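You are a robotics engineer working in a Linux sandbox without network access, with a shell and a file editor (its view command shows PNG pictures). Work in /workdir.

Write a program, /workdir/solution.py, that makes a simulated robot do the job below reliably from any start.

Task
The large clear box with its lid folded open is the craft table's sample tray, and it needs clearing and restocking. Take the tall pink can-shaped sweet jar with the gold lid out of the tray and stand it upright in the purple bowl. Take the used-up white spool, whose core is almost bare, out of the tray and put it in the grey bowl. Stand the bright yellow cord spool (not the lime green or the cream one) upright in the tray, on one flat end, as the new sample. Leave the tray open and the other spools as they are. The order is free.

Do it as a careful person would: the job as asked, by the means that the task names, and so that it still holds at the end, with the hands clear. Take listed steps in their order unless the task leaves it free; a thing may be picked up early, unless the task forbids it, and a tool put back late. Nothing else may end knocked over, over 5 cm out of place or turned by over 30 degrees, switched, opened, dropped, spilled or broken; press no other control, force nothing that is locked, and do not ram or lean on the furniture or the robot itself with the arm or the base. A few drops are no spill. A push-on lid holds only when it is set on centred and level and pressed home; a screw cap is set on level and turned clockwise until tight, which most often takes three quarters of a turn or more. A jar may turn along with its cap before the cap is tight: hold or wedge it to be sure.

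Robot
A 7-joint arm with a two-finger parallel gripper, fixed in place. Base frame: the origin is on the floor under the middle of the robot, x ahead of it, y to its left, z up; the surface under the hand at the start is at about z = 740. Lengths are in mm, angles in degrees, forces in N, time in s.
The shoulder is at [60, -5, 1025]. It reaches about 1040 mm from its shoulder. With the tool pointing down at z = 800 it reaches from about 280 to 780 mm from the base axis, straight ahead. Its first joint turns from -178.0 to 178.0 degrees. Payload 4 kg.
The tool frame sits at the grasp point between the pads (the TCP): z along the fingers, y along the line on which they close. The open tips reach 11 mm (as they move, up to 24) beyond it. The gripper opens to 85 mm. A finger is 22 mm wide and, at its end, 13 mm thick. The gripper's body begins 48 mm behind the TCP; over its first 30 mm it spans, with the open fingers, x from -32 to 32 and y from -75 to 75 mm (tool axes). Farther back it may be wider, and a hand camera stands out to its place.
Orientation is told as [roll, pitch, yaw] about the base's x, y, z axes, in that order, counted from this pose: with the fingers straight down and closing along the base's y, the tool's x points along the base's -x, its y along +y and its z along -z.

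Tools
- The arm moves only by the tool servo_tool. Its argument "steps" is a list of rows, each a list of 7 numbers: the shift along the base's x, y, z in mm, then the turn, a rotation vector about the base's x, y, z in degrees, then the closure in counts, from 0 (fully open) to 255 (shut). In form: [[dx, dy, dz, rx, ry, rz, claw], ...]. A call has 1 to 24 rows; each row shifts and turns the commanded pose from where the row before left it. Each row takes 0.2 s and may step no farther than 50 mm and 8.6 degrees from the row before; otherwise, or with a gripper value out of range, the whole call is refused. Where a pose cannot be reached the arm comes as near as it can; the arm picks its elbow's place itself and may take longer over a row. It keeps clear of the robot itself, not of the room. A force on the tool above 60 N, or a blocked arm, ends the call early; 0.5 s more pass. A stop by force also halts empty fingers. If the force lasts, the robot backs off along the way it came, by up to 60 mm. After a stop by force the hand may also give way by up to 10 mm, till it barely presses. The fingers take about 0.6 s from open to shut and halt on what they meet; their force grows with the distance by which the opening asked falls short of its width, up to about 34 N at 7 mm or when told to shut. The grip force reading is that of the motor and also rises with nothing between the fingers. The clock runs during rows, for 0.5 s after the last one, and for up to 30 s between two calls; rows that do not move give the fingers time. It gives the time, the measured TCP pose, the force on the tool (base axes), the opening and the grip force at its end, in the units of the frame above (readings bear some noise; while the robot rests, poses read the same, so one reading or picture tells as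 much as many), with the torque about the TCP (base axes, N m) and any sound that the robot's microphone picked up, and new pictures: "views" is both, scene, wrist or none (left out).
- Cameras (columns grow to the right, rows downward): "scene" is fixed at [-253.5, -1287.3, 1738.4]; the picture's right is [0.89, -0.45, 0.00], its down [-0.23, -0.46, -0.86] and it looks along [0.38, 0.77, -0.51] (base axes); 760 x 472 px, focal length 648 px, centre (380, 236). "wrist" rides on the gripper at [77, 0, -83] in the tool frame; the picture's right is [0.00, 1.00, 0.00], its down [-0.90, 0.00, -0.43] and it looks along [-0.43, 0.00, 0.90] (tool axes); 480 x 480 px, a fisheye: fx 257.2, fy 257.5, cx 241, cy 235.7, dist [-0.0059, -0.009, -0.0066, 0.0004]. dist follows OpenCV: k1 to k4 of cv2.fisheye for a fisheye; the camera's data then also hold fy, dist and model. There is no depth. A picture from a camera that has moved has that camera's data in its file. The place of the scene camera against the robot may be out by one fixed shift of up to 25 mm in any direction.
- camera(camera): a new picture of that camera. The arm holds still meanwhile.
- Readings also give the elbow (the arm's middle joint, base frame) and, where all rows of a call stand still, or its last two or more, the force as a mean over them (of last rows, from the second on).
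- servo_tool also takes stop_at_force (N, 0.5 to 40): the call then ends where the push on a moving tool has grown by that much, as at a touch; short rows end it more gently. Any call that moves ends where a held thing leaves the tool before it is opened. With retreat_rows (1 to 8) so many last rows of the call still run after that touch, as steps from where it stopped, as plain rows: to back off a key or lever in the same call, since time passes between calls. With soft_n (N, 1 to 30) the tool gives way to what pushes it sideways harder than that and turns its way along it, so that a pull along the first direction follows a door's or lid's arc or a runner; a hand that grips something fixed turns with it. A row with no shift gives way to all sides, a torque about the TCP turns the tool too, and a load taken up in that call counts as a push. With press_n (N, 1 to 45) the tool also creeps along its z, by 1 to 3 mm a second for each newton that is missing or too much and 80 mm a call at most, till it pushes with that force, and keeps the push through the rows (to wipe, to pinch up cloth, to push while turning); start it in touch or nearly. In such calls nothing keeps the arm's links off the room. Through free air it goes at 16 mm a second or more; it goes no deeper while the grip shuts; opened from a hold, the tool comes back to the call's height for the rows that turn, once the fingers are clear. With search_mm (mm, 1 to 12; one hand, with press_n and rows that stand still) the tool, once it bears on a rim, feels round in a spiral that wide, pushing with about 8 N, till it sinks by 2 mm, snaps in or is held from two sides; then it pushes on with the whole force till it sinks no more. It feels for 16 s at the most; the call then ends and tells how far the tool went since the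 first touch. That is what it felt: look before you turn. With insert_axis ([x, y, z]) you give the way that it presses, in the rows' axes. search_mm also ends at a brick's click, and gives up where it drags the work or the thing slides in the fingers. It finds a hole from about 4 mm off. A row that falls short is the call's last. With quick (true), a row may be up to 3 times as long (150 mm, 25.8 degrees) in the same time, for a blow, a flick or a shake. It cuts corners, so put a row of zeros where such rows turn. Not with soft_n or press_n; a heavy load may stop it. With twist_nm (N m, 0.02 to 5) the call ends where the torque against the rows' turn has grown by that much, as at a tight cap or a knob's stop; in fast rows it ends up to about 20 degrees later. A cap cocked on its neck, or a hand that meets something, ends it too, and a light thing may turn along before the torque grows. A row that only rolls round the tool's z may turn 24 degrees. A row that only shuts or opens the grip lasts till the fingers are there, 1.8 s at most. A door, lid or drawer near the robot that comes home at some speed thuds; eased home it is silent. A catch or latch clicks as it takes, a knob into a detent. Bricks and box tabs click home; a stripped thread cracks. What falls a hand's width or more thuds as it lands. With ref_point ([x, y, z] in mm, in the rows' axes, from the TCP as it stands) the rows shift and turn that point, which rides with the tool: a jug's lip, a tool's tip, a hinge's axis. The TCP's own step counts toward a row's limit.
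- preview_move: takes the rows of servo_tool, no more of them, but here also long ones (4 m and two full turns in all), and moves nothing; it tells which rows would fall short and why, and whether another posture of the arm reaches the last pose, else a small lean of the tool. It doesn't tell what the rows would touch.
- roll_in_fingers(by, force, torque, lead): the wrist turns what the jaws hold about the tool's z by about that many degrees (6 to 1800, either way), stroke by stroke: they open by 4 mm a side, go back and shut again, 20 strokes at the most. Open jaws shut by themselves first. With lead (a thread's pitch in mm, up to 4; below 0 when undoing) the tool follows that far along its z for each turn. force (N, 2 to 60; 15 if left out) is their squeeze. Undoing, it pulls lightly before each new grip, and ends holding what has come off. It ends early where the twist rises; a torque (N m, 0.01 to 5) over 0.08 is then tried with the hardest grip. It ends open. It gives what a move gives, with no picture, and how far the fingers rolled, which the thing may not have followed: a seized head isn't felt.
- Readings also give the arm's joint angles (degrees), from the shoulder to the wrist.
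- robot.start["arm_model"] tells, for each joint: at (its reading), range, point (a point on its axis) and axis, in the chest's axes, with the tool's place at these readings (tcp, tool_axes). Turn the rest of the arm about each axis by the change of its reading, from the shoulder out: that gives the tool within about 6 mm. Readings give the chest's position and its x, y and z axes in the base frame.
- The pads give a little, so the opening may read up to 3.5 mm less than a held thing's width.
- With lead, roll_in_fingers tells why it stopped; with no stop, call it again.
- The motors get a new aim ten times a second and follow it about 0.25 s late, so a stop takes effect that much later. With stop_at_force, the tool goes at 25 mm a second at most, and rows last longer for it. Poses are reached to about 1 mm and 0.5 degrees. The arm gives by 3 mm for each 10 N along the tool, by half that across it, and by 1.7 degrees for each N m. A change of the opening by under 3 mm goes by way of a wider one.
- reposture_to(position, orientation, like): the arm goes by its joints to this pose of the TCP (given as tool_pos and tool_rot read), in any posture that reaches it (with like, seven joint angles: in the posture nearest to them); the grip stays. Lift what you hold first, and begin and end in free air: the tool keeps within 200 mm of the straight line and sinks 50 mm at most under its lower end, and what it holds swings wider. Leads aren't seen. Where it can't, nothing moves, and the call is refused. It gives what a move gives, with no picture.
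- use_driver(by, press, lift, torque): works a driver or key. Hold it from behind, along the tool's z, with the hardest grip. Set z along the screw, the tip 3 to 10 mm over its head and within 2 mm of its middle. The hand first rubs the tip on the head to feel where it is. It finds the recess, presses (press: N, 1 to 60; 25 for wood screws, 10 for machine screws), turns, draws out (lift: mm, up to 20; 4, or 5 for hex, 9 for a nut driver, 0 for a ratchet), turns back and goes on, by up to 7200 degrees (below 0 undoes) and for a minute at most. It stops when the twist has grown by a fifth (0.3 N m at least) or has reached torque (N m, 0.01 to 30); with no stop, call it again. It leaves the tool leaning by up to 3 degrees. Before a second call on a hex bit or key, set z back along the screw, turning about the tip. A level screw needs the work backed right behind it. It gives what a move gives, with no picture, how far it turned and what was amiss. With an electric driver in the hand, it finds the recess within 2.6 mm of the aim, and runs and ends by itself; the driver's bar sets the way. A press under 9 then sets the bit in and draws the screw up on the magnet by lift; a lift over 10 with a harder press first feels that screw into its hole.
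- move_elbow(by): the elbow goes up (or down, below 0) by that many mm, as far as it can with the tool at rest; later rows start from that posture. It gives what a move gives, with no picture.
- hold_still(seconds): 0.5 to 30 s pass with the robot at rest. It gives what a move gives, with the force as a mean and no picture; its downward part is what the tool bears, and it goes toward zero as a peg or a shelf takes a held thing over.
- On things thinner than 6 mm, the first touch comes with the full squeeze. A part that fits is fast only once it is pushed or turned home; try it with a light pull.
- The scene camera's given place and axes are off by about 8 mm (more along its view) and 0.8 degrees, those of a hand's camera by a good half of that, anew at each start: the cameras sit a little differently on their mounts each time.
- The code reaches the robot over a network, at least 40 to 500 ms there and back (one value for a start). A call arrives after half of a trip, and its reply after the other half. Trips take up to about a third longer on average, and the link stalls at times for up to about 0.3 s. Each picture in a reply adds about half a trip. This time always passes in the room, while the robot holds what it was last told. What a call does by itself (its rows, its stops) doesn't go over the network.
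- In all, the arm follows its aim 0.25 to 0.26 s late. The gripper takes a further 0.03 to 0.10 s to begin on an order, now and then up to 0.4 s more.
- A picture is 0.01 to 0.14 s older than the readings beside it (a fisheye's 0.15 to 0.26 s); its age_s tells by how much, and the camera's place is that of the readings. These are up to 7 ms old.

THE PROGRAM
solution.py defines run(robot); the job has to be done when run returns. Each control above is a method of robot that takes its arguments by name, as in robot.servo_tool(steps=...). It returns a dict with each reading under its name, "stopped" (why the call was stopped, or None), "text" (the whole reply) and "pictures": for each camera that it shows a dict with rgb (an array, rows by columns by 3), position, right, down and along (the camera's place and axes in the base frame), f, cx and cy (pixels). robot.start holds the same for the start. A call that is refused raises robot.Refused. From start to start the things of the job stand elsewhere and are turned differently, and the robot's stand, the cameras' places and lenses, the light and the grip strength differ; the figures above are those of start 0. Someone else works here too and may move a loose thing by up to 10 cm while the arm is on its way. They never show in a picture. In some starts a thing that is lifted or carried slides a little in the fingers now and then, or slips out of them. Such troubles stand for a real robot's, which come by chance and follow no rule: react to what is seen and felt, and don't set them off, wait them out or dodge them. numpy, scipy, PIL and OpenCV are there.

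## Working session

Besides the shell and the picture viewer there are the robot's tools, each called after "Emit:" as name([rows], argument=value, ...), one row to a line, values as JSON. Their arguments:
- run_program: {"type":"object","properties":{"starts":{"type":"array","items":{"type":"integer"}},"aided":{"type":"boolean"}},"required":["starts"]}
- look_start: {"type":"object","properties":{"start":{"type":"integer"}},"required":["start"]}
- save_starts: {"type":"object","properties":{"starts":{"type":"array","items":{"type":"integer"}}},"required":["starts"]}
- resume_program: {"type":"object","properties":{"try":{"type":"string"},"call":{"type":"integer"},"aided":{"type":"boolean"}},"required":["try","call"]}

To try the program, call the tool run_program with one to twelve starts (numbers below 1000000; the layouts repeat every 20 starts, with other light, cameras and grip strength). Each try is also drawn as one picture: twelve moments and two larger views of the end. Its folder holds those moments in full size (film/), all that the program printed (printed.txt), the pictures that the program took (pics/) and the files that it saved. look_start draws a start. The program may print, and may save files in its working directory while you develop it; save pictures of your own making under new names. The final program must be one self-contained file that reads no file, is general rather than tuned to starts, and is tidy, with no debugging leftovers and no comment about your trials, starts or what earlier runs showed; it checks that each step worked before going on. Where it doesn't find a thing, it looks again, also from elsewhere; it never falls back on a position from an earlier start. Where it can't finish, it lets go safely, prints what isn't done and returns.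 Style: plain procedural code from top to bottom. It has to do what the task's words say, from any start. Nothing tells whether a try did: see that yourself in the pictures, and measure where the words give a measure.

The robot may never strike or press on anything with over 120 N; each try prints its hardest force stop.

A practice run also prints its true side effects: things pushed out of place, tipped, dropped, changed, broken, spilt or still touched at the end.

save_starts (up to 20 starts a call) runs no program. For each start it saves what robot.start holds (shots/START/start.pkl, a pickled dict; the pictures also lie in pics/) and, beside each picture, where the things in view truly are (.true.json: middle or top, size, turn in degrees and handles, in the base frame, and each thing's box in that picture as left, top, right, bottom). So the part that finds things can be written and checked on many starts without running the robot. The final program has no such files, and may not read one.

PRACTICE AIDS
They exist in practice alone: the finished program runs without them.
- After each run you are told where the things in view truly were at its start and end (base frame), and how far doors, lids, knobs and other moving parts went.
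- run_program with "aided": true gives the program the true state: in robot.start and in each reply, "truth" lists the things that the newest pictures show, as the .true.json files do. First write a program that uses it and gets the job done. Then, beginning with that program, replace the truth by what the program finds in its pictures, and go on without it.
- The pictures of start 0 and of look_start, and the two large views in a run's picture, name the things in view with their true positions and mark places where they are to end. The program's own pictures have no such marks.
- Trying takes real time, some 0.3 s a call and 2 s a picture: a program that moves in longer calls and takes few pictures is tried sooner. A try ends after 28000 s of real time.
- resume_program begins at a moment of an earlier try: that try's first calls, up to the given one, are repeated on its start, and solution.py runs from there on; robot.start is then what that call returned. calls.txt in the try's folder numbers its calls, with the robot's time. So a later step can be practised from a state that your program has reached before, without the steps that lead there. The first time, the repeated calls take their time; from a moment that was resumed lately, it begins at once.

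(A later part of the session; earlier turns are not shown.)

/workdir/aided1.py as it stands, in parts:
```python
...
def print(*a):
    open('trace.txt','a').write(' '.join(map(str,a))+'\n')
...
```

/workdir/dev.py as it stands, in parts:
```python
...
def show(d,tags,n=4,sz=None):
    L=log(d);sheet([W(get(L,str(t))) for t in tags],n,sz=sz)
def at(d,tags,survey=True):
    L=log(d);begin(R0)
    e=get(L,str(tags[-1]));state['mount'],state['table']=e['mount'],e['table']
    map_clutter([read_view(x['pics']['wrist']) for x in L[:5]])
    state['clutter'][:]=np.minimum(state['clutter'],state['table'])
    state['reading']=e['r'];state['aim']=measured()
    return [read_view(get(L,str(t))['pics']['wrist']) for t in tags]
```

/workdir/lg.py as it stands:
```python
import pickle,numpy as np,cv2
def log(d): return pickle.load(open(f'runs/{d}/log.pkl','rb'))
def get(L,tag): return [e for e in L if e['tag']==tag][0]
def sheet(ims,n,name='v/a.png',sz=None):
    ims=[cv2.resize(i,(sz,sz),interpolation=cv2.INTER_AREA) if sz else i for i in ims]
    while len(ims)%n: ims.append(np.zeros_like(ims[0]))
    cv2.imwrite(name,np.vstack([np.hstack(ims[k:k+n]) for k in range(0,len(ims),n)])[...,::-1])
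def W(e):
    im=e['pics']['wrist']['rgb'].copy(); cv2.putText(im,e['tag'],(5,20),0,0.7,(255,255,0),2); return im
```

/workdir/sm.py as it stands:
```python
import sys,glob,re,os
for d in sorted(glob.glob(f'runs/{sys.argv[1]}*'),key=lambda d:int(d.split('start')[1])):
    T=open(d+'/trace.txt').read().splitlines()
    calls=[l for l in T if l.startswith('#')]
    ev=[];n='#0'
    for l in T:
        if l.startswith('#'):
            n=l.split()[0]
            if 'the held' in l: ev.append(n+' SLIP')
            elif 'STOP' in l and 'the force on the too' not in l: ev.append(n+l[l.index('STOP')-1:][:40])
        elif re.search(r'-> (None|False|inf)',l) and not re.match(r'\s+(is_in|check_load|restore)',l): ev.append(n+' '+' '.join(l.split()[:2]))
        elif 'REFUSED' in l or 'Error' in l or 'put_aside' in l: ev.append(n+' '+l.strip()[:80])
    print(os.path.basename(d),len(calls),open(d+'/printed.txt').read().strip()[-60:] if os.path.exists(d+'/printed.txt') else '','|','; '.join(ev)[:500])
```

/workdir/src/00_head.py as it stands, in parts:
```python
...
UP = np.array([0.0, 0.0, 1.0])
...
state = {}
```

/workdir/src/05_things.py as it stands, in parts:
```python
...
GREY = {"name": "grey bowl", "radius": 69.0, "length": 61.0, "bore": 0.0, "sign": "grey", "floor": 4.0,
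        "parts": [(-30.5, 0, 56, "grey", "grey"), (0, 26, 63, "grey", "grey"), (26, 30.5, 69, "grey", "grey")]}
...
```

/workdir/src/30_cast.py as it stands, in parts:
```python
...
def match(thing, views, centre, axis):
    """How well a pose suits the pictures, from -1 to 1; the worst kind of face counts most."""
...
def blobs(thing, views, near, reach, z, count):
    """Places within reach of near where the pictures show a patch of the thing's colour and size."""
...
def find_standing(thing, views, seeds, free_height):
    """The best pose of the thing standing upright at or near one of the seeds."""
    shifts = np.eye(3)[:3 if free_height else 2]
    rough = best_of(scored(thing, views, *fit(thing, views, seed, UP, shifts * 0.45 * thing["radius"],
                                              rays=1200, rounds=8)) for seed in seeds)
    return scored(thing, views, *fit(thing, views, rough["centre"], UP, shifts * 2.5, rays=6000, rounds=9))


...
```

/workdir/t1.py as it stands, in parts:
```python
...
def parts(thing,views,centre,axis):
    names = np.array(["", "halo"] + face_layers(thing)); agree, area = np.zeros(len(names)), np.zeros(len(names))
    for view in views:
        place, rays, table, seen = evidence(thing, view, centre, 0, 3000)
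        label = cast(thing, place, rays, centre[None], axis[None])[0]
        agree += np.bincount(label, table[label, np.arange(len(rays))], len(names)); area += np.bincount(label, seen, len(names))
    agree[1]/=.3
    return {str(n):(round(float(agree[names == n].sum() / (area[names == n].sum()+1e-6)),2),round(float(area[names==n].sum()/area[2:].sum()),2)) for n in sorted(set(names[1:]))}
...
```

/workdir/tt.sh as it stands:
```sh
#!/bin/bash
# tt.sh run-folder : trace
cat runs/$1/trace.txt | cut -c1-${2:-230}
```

```bash
cd /workdir && python3 sm.py 007
```

```text
007_start1 41 Done: the tray is cleared and restocked. | 
007_start2 76 Not done: the grey bowl could not be found. | #5P find_goal grey; #10P find_goal grey; #15P find_goal grey; #21P SLIP; #27P has_moved sweet; #27P pick sweet; #30P pick sweet; #33P pick sweet; #36P pick sweet; #39P has_moved sweet; #39P pick sweet; #45P find_goal purple; #46P find_goal purple; #47P find_goal purple; #47P place purple; #50 put_aside  -> True
007_start3 156 ot done: the used-up spool is not in the grey bowl as asked. | #19P has_moved used-up; #19P pick used-up; #24P plan_grasp used-up; #24P pick used-up; #26P plan_grasp used-up; #26P pick used-up; #28P plan_grasp used-up; #28P pick used-up; #30P plan_grasp used-up; #30P pick used-up; #32P plan_grasp used-up; #32P pick used-up; #34P plan_grasp used-up; #34P pick used-up; #36P plan_grasp used-up; #36P pick used-up; #38P plan_grasp used-up; #38P pick used-up; #40P move_into used-up; #46 SLIP; #64P place tray; #67 put_aside  -> True; #83P place tray; #86 put_aside
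007_start4 40 Done: the tray is cleared and restocked. | 
007_start5 40 Done: the tray is cleared and restocked. | 
007_start10 231 bowl as asked; the yellow spool is not in the tray as asked. | #13P plan_set_down ->; #13P place purple; #22P put_aside ->; #30 plan_set_down ->; #30 place purple; #33 put_aside  -> True; #38 plan_set_down ->; #38 place purple; #41 put_aside  -> True; #46 plan_set_down ->; #46 place purple; #49 put_aside  -> True; #54 plan_set_down ->; #54 place purple; #57 put_aside  -> True; #62 plan_set_down ->; #62 place purple; #65 put_aside  -> True; #70 plan_set_down ->; #70 place purple; #73 put_aside  -> True; #78 plan_set_down ->; #78 place purple; #81 put_aside  
```

```bash
cd /workdir && ./tt.sh 007_start10 200 | sed -n 12,75p
```

```text
  find_thing used-up -> {[319,66,767] UP 0.79}  [5s]
  find_thing yellow -> {[880,215,811] UP 0.53}  [5s]
#6P  261,212,937 0,0,-151 g85   
#7P  349,54,937 0,0,-151 g85   
  find_thing sweet -> {[320,142,809] UP 0.82}  
  find_goal tray -> {76.69 0.00 2.10 [321,109,760]}  
  find_thing used-up -> {[323,67,773] UP 0.86}  
  is_in sweet purple -> False  
  plan_grasp sweet -> {([320,142,838],rpy[0, 0, -150]) UP}  
#8P  320,142,908 0,0,-150 g85   
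  has_moved sweet -> 0.62  
#9P  320,141,838 0,0,-150 g85   
  has_moved sweet -> 0.66  
#10  320,141,838 0,0,-150 g69    |jar 321,141,807 t0
  pick sweet -> {[1,0,29] [0.0,0.0,-1.0]}  
  plan_set_down  -> {([387,332,841],rpy[0, 0, -150])}  
#11P  386,332,902 0,0,-150 g59    |jar 386,332,821 t0 |kit 424,427,765 t0 |used-up 337,263,765 t0 |card 358,303,758 t0
  check_load  -> None {[1,0,29] [0.0,0.0,-1.0]} 
  find_goal purple -> {[425,425,768] UP 0.89}  
  plan_set_down  -> {([424,425,841],rpy[0, 0, -150])}  
#12P  424,425,901 0,0,-150 g59    |jar 423,424,821 t1 |kit 467,517,765 t0 |used-up 369,359,765 t0 |card 393,398,758 t0
  check_load  -> None {[1,0,29] [0.0,0.0,-1.0]} 
  find_goal purple -> {[467,516,768] UP 0.90}  
  plan_set_down  -> {([467,515,841],rpy[0, 0, -150])}  
#13P  467,515,902 0,0,-150 g59    |jar 466,514,821 t1 |kit 513,606,766 t0 |used-up 408,452,765 t0 |card 434,490,758 t0
  check_load  -> None {[1,0,29] [0.0,0.0,-1.0]} 
  find_goal purple -> {[513,604,768] UP 0.91}  
  plan_set_down  -> None  
  place purple -> False  [7s]
  free_spots sweet -> ([427,445,742],[367,495,742],[337,565,742],[357,425,742])  
  plan_set_down  -> {([427,445,837],rpy[0, 0, -150])}  
#14P  434,455,883 -1,3,-150 g60    |jar 435,457,807 t1 |used-up 390,421,765 t2 |card 418,461,758 t0
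  plan_set_down  -> {([366,493,838],rpy[-1, 3, -150])}  
#15P  424,460,870 0,4,-151 g62 STOP row 3: the force on the tool    |jar 429,463,807 t0 |used-up 378,424,765 t0 |card 414,458,758 t0
  plan_set_down  -> {([335,564,839],rpy[0, 4, -151])}  
#16P  340,565,869 0,4,-151 g62    |jar 345,568,807 t0 |used-up 311,503,765 t0 |card 346,538,758 t0
  plan_set_down  -> {([357,425,837],rpy[0, 0, -151])}  
#17P  354,443,870 -2,3,-151 g62    |jar 359,449,808 t3 |used-up 320,406,766 t3 |card 357,442,758 t0
  plan_set_down  -> {([429,447,839],rpy[-2, 3, 9])}  
#18  358,443,868 -2,2,-148 g63 STOP row 2: the force on the tool    |jar 362,447,807 t0 |used-up 323,402,765 t0 |card 357,438,758 t0
  plan_set_down  -> {([369,497,838],rpy[-2, 2, 22])}  
#19  370,490,868 -2,2,-4 g63    |jar 365,489,807 t0 |used-up 334,407,765 t0 |card 363,447,758 t0
#20P  372,497,868 -2,2,22 g63    |jar 367,494,807 t0 |used-up 340,412,765 t0 |card 367,453,758 t0
  plan_set_down  -> {([338,567,838],rpy[-2, 2, 22])}  
#21P  342,566,868 -2,1,22 g63    |jar 339,563,807 t1 |kit 512,610,766 t0 |used-up 313,480,765 t0 |card 339,522,758 t0
  plan_set_down  -> {([359,426,838],rpy[-2, 1, -8])}  
#22P  352,436,839 0,2,-8 g68    |jar 349,437,807 t0 |used-up 308,396,765 t1 |card 343,432,758 t0
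  put_aside  -> False  [7s]
#23  352,436,837 0,2,-8 g68 STOP row 2: the force on the tool    |jar 349,436,810 t0 |used-up 308,392,765 t0 |card 343,428,758 t0
#24  353,436,838 0,2,-8 g83    |jar 349,437,807 t0
#25  370,391,900 0,6,-61 g83   
#26P  391,336,939 0,11,-124 g85   
#27P  241,436,939 0,11,-124 g85   
  find_thing sweet -> {[350,436,809] UP 0.81}  
  is_in sweet purple -> False  
  plan_grasp sweet -> {([350,436,838],rpy[0, 0, -126]) UP}  
#28P  351,436,910 0,0,-126 g85   
  has_moved sweet -> 0.61  
#29P  350,437,838 0,0,-126 g85   
  has_moved sweet -> 0.88  
#30  350,437,839 0,0,-126 g69   
  pick sweet -> {[-1,0,30] [-0.0,0.0,-1.0]}  
  plan_set_down  -> None  
  place purple -> False  
```

```bash
cd /workdir && ./tt.sh 007_start2 200 | sed -n '/^#16P/,/^#58P/p' | grep -v is_in; python3 -c "
from dev import *
show('007_start2',[2,3,21,23,27,30,39,45])"
```

```text
#16P  275,176,939 0,0,-160 g85   
#17P  336,6,938 0,0,-160 g85   
  find_thing sweet -> {[319,92,806] UP 0.74}  
  find_goal tray -> {57.33 0.00 1.60 [321,60,762]}  
  find_thing used-up -> {[322,16,771] UP 0.82}  
  plan_grasp sweet -> {([319,92,835],rpy[0, 0, -162]) UP}  
#18P  319,93,904 0,0,-162 g85   
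  has_moved sweet -> 0.84  
#19P  319,92,834 0,0,-162 g85   
  has_moved sweet -> 0.51  
#20  319,92,834 0,0,-162 g70   
  pick sweet -> {[0,0,28] [-0.0,0.0,-1.0]}  
  plan_set_down  -> {([396,453,841],rpy[0, 0, -162])}  
#21P  334,175,888 0,0,-162 g0 STOP row 9: the held thing left th   |jar 297,79,792 t74 |used-up 349,6,770 t15 |card 316,60,758 t0
  place purple -> True  
#22  308,204,958 0,0,-156 g0   
#23P  273,241,941 0,0,-147 g85   
#24P  370,91,939 0,0,-147 g85   
  find_thing sweet -> {[297,76,791] [-0.3,0.9,0.3] 0.65}  [6s]
#25P  310,-16,939 0,0,-162 g85   
#26P  257,157,940 0,0,-162 g85   
  find_thing sweet -> {[296,77,789] [-0.31,0.9,0.3] 0.91}  [6s]
  find_goal tray -> {52.91 0.00 1.64 [317,58,762]}  
  find_thing used-up -> {[351,5,772] [0.01,-0.23,0.97] 0.81}  
  plan_grasp sweet -> {([285,108,803],rpy[0, -35, -71]) [-0.31,0.9,0.3]}  
#27P  287,106,880 0,-35,-72 g85   
  has_moved sweet -> inf  
  pick sweet -> None  
#28P  255,156,940 0,0,-162 g85   
#29P  310,-15,939 0,0,-162 g85   
  find_thing sweet -> {[296,77,789] [-0.31,0.9,0.3] 0.92}  [6s]
  find_goal tray -> {53.02 0.00 1.61 [317,58,762]}  
  find_thing used-up -> {[351,5,772] [0.02,-0.23,0.97] 0.82}  
  plan_grasp sweet -> {([285,108,804],rpy[0, -40, -71]) [-0.31,0.9,0.3]}  
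#30P  286,107,879 0,-40,-71 g85   
  has_moved sweet -> 5.74  
  pick sweet -> None  
#31P  261,151,938 0,0,-163 g85   
#32P  313,-21,939 0,0,-163 g85   
  find_thing sweet -> {[295,77,789] [-0.3,0.91,0.3] 0.91}  [5s]
  find_goal tray -> {57.21 0.00 1.81 [317,58,762]}  
  find_thing used-up -> {[351,5,772] [-0.01,-0.23,0.97] 0.81}  
  plan_grasp sweet -> {([285,109,799],rpy[0, -55, -72]) [-0.3,0.91,0.3]}  
#33P  286,106,907 0,-55,-72 g85   
  has_moved sweet -> 6.90  
  pick sweet -> None  
#34P  261,150,938 0,0,-163 g85   
#35P  312,-21,938 0,0,-164 g85   
  find_thing sweet -> {[296,77,788] [-0.29,0.91,0.3] 0.91}  [5s]
  find_goal tray -> {56.48 0.00 1.79 [317,58,762]}  
  find_thing used-up -> {[352,5,772] [-0.01,-0.23,0.97] 0.82}  
  plan_grasp sweet -> {([285,109,803],rpy[0, -35, -72]) [-0.29,0.91,0.3]}  
#36P  287,106,879 0,-35,-72 g85   
  has_moved sweet -> 5.12  
  pick sweet -> None  
#37P  259,152,938 0,0,-163 g85   
#38P  313,-20,939 0,0,-163 g85   
  find_thing sweet -> {[296,77,789] [-0.31,0.91,0.29] 0.92}  [5s]
  find_goal tray -> {55.71 0.00 1.68 [317,58,762]}  
  find_thing used-up -> {[351,5,772] [0.01,-0.23,0.97] 0.83}  
  plan_grasp sweet -> {([287,103,805],rpy[0, -25, -71]) [-0.31,0.91,0.29]}  
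#39P  288,100,877 0,-25,-72 g85   
  has_moved sweet -> inf  
  pick sweet -> None  
#40P  256,155,940 0,0,-162 g85   
#41P  310,-15,938 0,0,-162 g85   
  find_thing sweet -> {[296,77,789] [-0.3,0.9,0.31] 0.92}  [5s]
  find_goal tray -> {52.92 0.00 1.67 [317,58,762]}  
  find_thing used-up -> {[351,5,771] [0.0,-0.23,0.97] 0.81}  
  plan_grasp sweet -> {([285,109,804],rpy[0, -35, -72]) [-0.3,0.9,0.31]}  
#42P  288,107,879 0,-35,-72 g85   
  has_moved sweet -> 4.20  
#43P  290,104,805 0,-35,-72 g85   
  has_moved sweet -> 2.06  
#44  290,104,805 0,-35,-72 g68    |jar 299,79,792 t74
  pick sweet -> {[-15,0,30] [0.61,-0.0,-0.8]}  
  plan_set_down  -> {([398,448,846],rpy[0, 37, -72])}  
#45P  401,446,909 0,38,-72 g68    |jar 400,451,880 t2 |used-up 347,11,765 t0
  check_load  -> None {[-15,0,30] [0.61,-0.0,-0.8]} 
  find_goal purple -> None  
#46P  400,444,978 0,38,-72 g68    |jar 398,449,949 t2
  check_load  -> None {[-15,0,30] [0.61,-0.0,-0.8]} 
  find_goal purple -> None  
#47P  400,447,1048 0,38,-72 g68    |jar 398,452,1019 t2
  check_load  -> None {[-15,0,30] [0.61,-0.0,-0.8]} 
  find_goal purple -> None  
  place purple -> False  
  free_spots sweet -> ([398,283,744],[318,293,744],[318,613,744],[358,223,744])  
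  plan_set_down  -> {([400,277,842],rpy[0, 37, -72])}  
#48P  402,275,858 0,38,-72 g68    |jar 400,280,829 t2
  check_load  -> None {[-15,0,30] [0.61,-0.0,-0.8]} 
#49  400,276,836 0,38,-72 g68    |jar 398,281,807 t2
#50  400,276,836 0,38,-72 g85    |jar 401,279,805 t0
  put_aside  -> True  
#51P  440,195,938 0,2,-140 g85   
#52P  326,333,938 0,2,-140 g85   
  find_thing sweet -> {[401,277,804] UP 0.75}  
  find_goal purple -> {[394,451,770] UP 0.87}  
  plan_grasp sweet -> {([401,277,833],rpy[0, 0, -138]) UP}  
#53P  404,275,902 0,0,-138 g85   
  has_moved sweet -> 0.77  
#54P  404,275,832 0,0,-138 g85   
  has_moved sweet -> 0.95  
#55  404,275,833 0,0,-138 g69    |jar 404,275,805 t0
  pick sweet -> {[-1,0,29] [-0.0,0.0,-1.0]}  
  plan_set_down  -> {([395,452,842],rpy[0, 0, -138])}  
#56P  398,450,904 0,0,-138 g69    |jar 397,450,876 t0
  check_load  -> None {[-1,0,29] [-0.0,0.0,-1.0]} 
  find_goal purple -> {[393,454,770] UP 0.96}  
  plan_set_down  -> {([394,454,842],rpy[0, 0, -138])}  
#57  393,453,837 0,0,-138 g69 STOP row 15: the force on the tool   |jar 392,453,809 t0
#58  393,454,837 0,0,-138 g85   
  place purple -> True  
#59P  419,339,937 0,15,-126 g85   
#60P  274,446,939 0,15,-126 g85   
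  find_thing sweet -> {[393,452,807] UP 0.82}  
  find_goal purple -> {[393,453,770] UP 0.91}  
  move_into sweet purple -> True  [111s]
#61P  701,219,937 0,36,-169 g85   
#62P  736,43,938 0,36,-169 g85   
  find_thing yellow -> {[881,164,809] UP 0.86}  
  find_neighbours  -> [[931,122,809],[934,186,809],[980,213,809]]  
  plan_grasp yellow -> {([881,164,820],rpy[0, 30, 180]) UP}  
#63P  884,162,873 0,30,-180 g65   
  has_moved yellow -> 0.69  
#64P  881,163,819 0,30,-180 g65   
  has_moved yellow -> 0.42  
#65  881,163,820 0,30,-180 g49    |cord 882,163,808 t0
  pick yellow -> {[-6,0,9] [0.5,0.0,-0.87]}  
  plan_set_down  -> {([317,58,780],rpy[0, 30, 120])}  
#66  367,68,842 0,30,125 g49    |cord 367,68,831 t0
#67P  321,60,829 0,30,120 g49    |cord 321,60,818 t0
  check_load  -> None {[-6,0,9] [0.5,0.0,-0.87]} 
  find_goal tray -> {57.24 0.00 2.00 [317,60,762]}  
  plan_set_down  -> {([317,59,780],rpy[0, 30, 120])}  
#68  315,57,776 0,30,120 g49 STOP row 12: the force on the tool   |cord 315,57,765 t0
#69  315,58,776 0,30,120 g66   
  place tray -> True  [5s]
#70  314,58,847 0,30,120 g66   
#71  316,56,1003 0,30,120 g66   
#72 repos 320,-34,1005 0,0,-167 g66   
#73P  320,-33,940 0,0,-167 g85   
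#74P  280,140,938 0,0,-167 g85   
  find_thing yellow -> {[314,56,766] UP 0.72}  
  find_goal tray -> {71.13 0.00 1.76 [318,58,762]}  
  find_thing used-up -> {[346,9,766] UP 0.86}  
  move_into yellow tray -> True  [17s]
#75  280,142,964 0,0,-168 g85   
```

View /workdir/v/a.png

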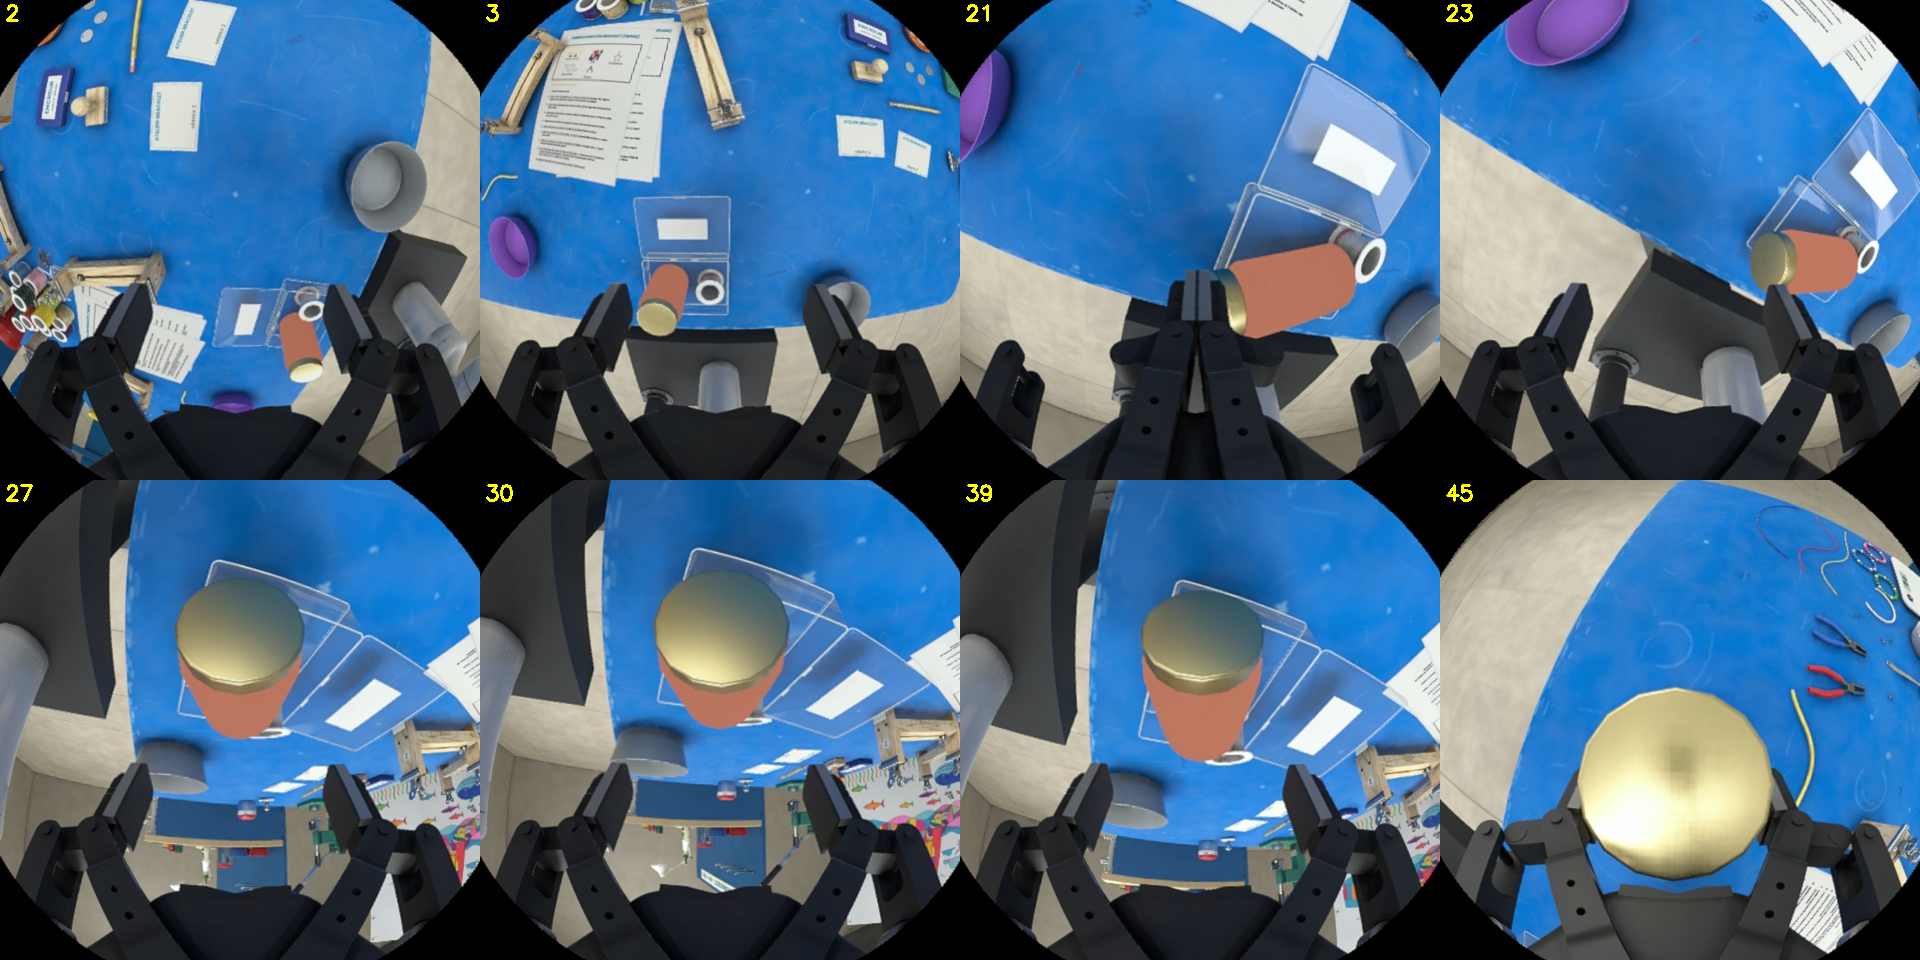

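```bash
cd /workdir && ./tt.sh 007_start3 200 | sed -n '/^#43P/,/^#72/p' | grep -v "is_in\|check_load" | head -70; python3 -c "
from dev import *
print([e['tag'] for e in log('007_start3')][35:55])"
```

```text
#43P  883,167,876 0,30,180 g65   
  has_moved yellow -> 0.25  
#44P  882,166,819 0,30,180 g65   
  has_moved yellow -> 0.35  
#45  882,166,820 0,30,180 g49    |cord 883,167,808 t0
  pick yellow -> {[-6,0,8] [0.5,-0.0,-0.87]}  
  plan_set_down  -> {([321,58,777],rpy[0, 30, 120])}  
#46  590,113,816 -1,30,148 g0 STOP row 16: the held thing left t   |cord 694,125,763 t0
  place tray -> True  
#47  566,61,886 0,21,170 g0   
#48P  541,12,937 0,13,-168 g86   
#49P  503,187,936 0,13,-168 g86   
  find_thing yellow -> {[693,124,766] UP 0.89}  
#50P  564,190,935 0,24,-169 g86   
#51P  598,12,937 0,24,-169 g86   
  find_thing yellow -> {[693,124,766] UP 0.89}  
  plan_grasp yellow -> {([693,124,774],rpy[0, 0, -138]) UP}  
#52P  693,124,829 0,0,-138 g65   
  has_moved yellow -> 0.98  
#53P  693,123,772 0,0,-138 g65   
  has_moved yellow -> 0.62  
#54  693,124,772 0,0,-138 g49   
  pick yellow -> {[1,0,6] [-0.0,0.0,-1.0]}  
  plan_set_down  -> {([320,58,774],rpy[0, 0, -98])}  
#55P  320,60,832 0,0,-98 g49    |cord 320,62,823 t0
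  find_goal tray -> {55.82 0.00 1.93 [321,59,760]}  
  plan_set_down  -> {([321,58,774],rpy[0, 0, -98])}  
#56  320,58,819 0,0,-98 g49 STOP row 5: the force on the tool    |cord 320,60,810 t2
#57  320,59,839 0,0,-98 g49    |cord 320,60,830 t2
  plan_set_down  -> {([322,58,774],rpy[0, 0, -48])}  
#58P  322,59,834 0,0,-48 g49    |cord 321,60,825 t2
  find_goal tray -> {63.75 0.00 2.17 [321,60,760]}  
  plan_set_down  -> {([321,59,774],rpy[0, 0, -48])}  
#59  322,59,818 0,0,-48 g49 STOP row 5: the force on the tool    |cord 321,60,809 t5
#60  322,59,840 0,0,-48 g49    |cord 321,60,830 t5
  plan_set_down  -> {([321,59,774],rpy[0, 0, -48])}  
#61P  321,59,835 0,0,-48 g49    |cord 321,60,826 t5
  find_goal tray -> {60.63 0.00 2.12 [321,60,760]}  
  plan_set_down  -> {([322,59,774],rpy[0, 0, -48])}  
#62  322,59,818 0,0,-48 g49 STOP row 5: the force on the tool    |cord 321,60,809 t6
#63  320,59,838 0,0,-48 g49    |cord 320,60,829 t5
  plan_set_down  -> {([322,59,774],rpy[0, 0, -48])}  
#64P  320,59,834 0,0,-48 g49    |cord 320,60,825 t5
  find_goal tray -> {58.47 0.00 2.06 [321,60,760]}  
  place tray -> False  [16s]
  free_spots yellow -> ([350,240,742],[410,-120,742],[410,280,742],[310,300,742])  
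  plan_set_down  -> {([350,239,772],rpy[0, 0, -48])}  
#65P  351,240,787 0,0,-48 g49    |cord 350,241,778 t5
#66  349,239,774 0,0,-48 g49 STOP row 5: the force on the tool    |cord 349,240,764 t4
#67  349,239,774 0,0,-48 g65    |cord 348,240,763 t0
  put_aside  -> True  
#68  373,199,861 0,0,-95 g65   
#69P  395,160,937 0,0,-140 g85   
#70P  279,298,935 0,0,-140 g85   
  find_thing yellow -> {[347,239,765] UP 0.84}  
  find_goal tray -> {63.15 0.00 1.55 [320,59,760]}  
  find_thing used-up -> {[306,102,768] UP 0.73}  
  plan_grasp yellow -> {([347,239,773],rpy[0, 0, -138]) UP}  
#71P  346,239,827 0,0,-138 g65   
  has_moved yellow -> 0.24  
#72P  347,238,772 0,0,-138 g65   
['41', '42', '43', '44', '48', '49', '50', '51', '52', '53', '55', '58', '61', '64', '65', '69', '70', '71', '72', '74']
```

```bash
cd /workdir && cat > t4.py <<'E'
from dev import *
from t1 import parts
for d,tags,c in (('007_start2',[2,3,4,5],[271,-229,772]),('007_start2',[7,8,9,10],[271,-229,772]),('007_start3',[2,3,4,5],[331,-315,772])):
    V=at(d,tags);c=np.array(c,float)
    print(np.round(blobs(GREY,V,state['middle'],750,772,5)).tolist(),match(GREY,V,c,UP),parts(GREY,V,c,UP),find_standing(GREY,V,[c],False))
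o=[]
for d,t in (('007_start2',2),('007_start2',7),('007_start3',2),('007_start5',2),('007_start10',2),('006_start0',2)):
    v=at(d,[t])[0];rgb=cv2.GaussianBlur(v['rgb'].astype(np.float32),(0,0),1);r=rgb[...,2]/(rgb[...,0]+1)
    o.append(np.vstack([v['rgb'][:320,160:],np.dstack([v['grey']*255]*3).astype(np.uint8)[:320,160:],cv2.applyColorMap(np.clip((r-0.7)/0.5*255,0,255).astype(np.uint8),cv2.COLORMAP_JET)[:320,160:,::-1]]))
sheet(o,6)
E
python3 t4.py
```

```text
[[236.0, -234.0, 772.0], [599.0, 261.0, 772.0], [980.0, -27.0, 772.0], [1142.0, -198.0, 772.0], [218.0, 384.0, 772.0]] 0.542761429543346 {'bore': (0.0, 0.0), 'grey': (0.53, 1.0), 'halo': (0.59, 0.38)} {'centre': array([ 249.03, -239.97,  772.  ]), 'axis': array([0., 0., 1.]), 'match': np.float64(0.2815517533983899)}
[[242.0, -234.0, 772.0], [602.0, 255.0, 772.0], [980.0, -45.0, 772.0], [1091.0, 174.0, 772.0], [1016.0, -288.0, 772.0]] 0.6091799022394082 {'bore': (0.0, 0.0), 'grey': (0.6, 1.0), 'halo': (0.65, 0.34)} {'centre': array([ 247.84, -228.32,  772.  ]), 'axis': array([0., 0., 1.]), 'match': np.float64(0.3820391152065895)}
[[317.0, -330.0, 772.0], [608.0, 267.0, 772.0], [740.0, 720.0, 772.0], [1154.0, -192.0, 772.0], [974.0, -42.0, 772.0]] 0.7676774713555634 {'bore': (0.0, 0.0), 'grey': (0.72, 1.0), 'halo': (0.92, 0.42)} {'centre': array([ 329.98, -316.18,  772.  ]), 'axis': array([0., 0., 1.]), 'match': np.float64(0.7751264805962121)}
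```

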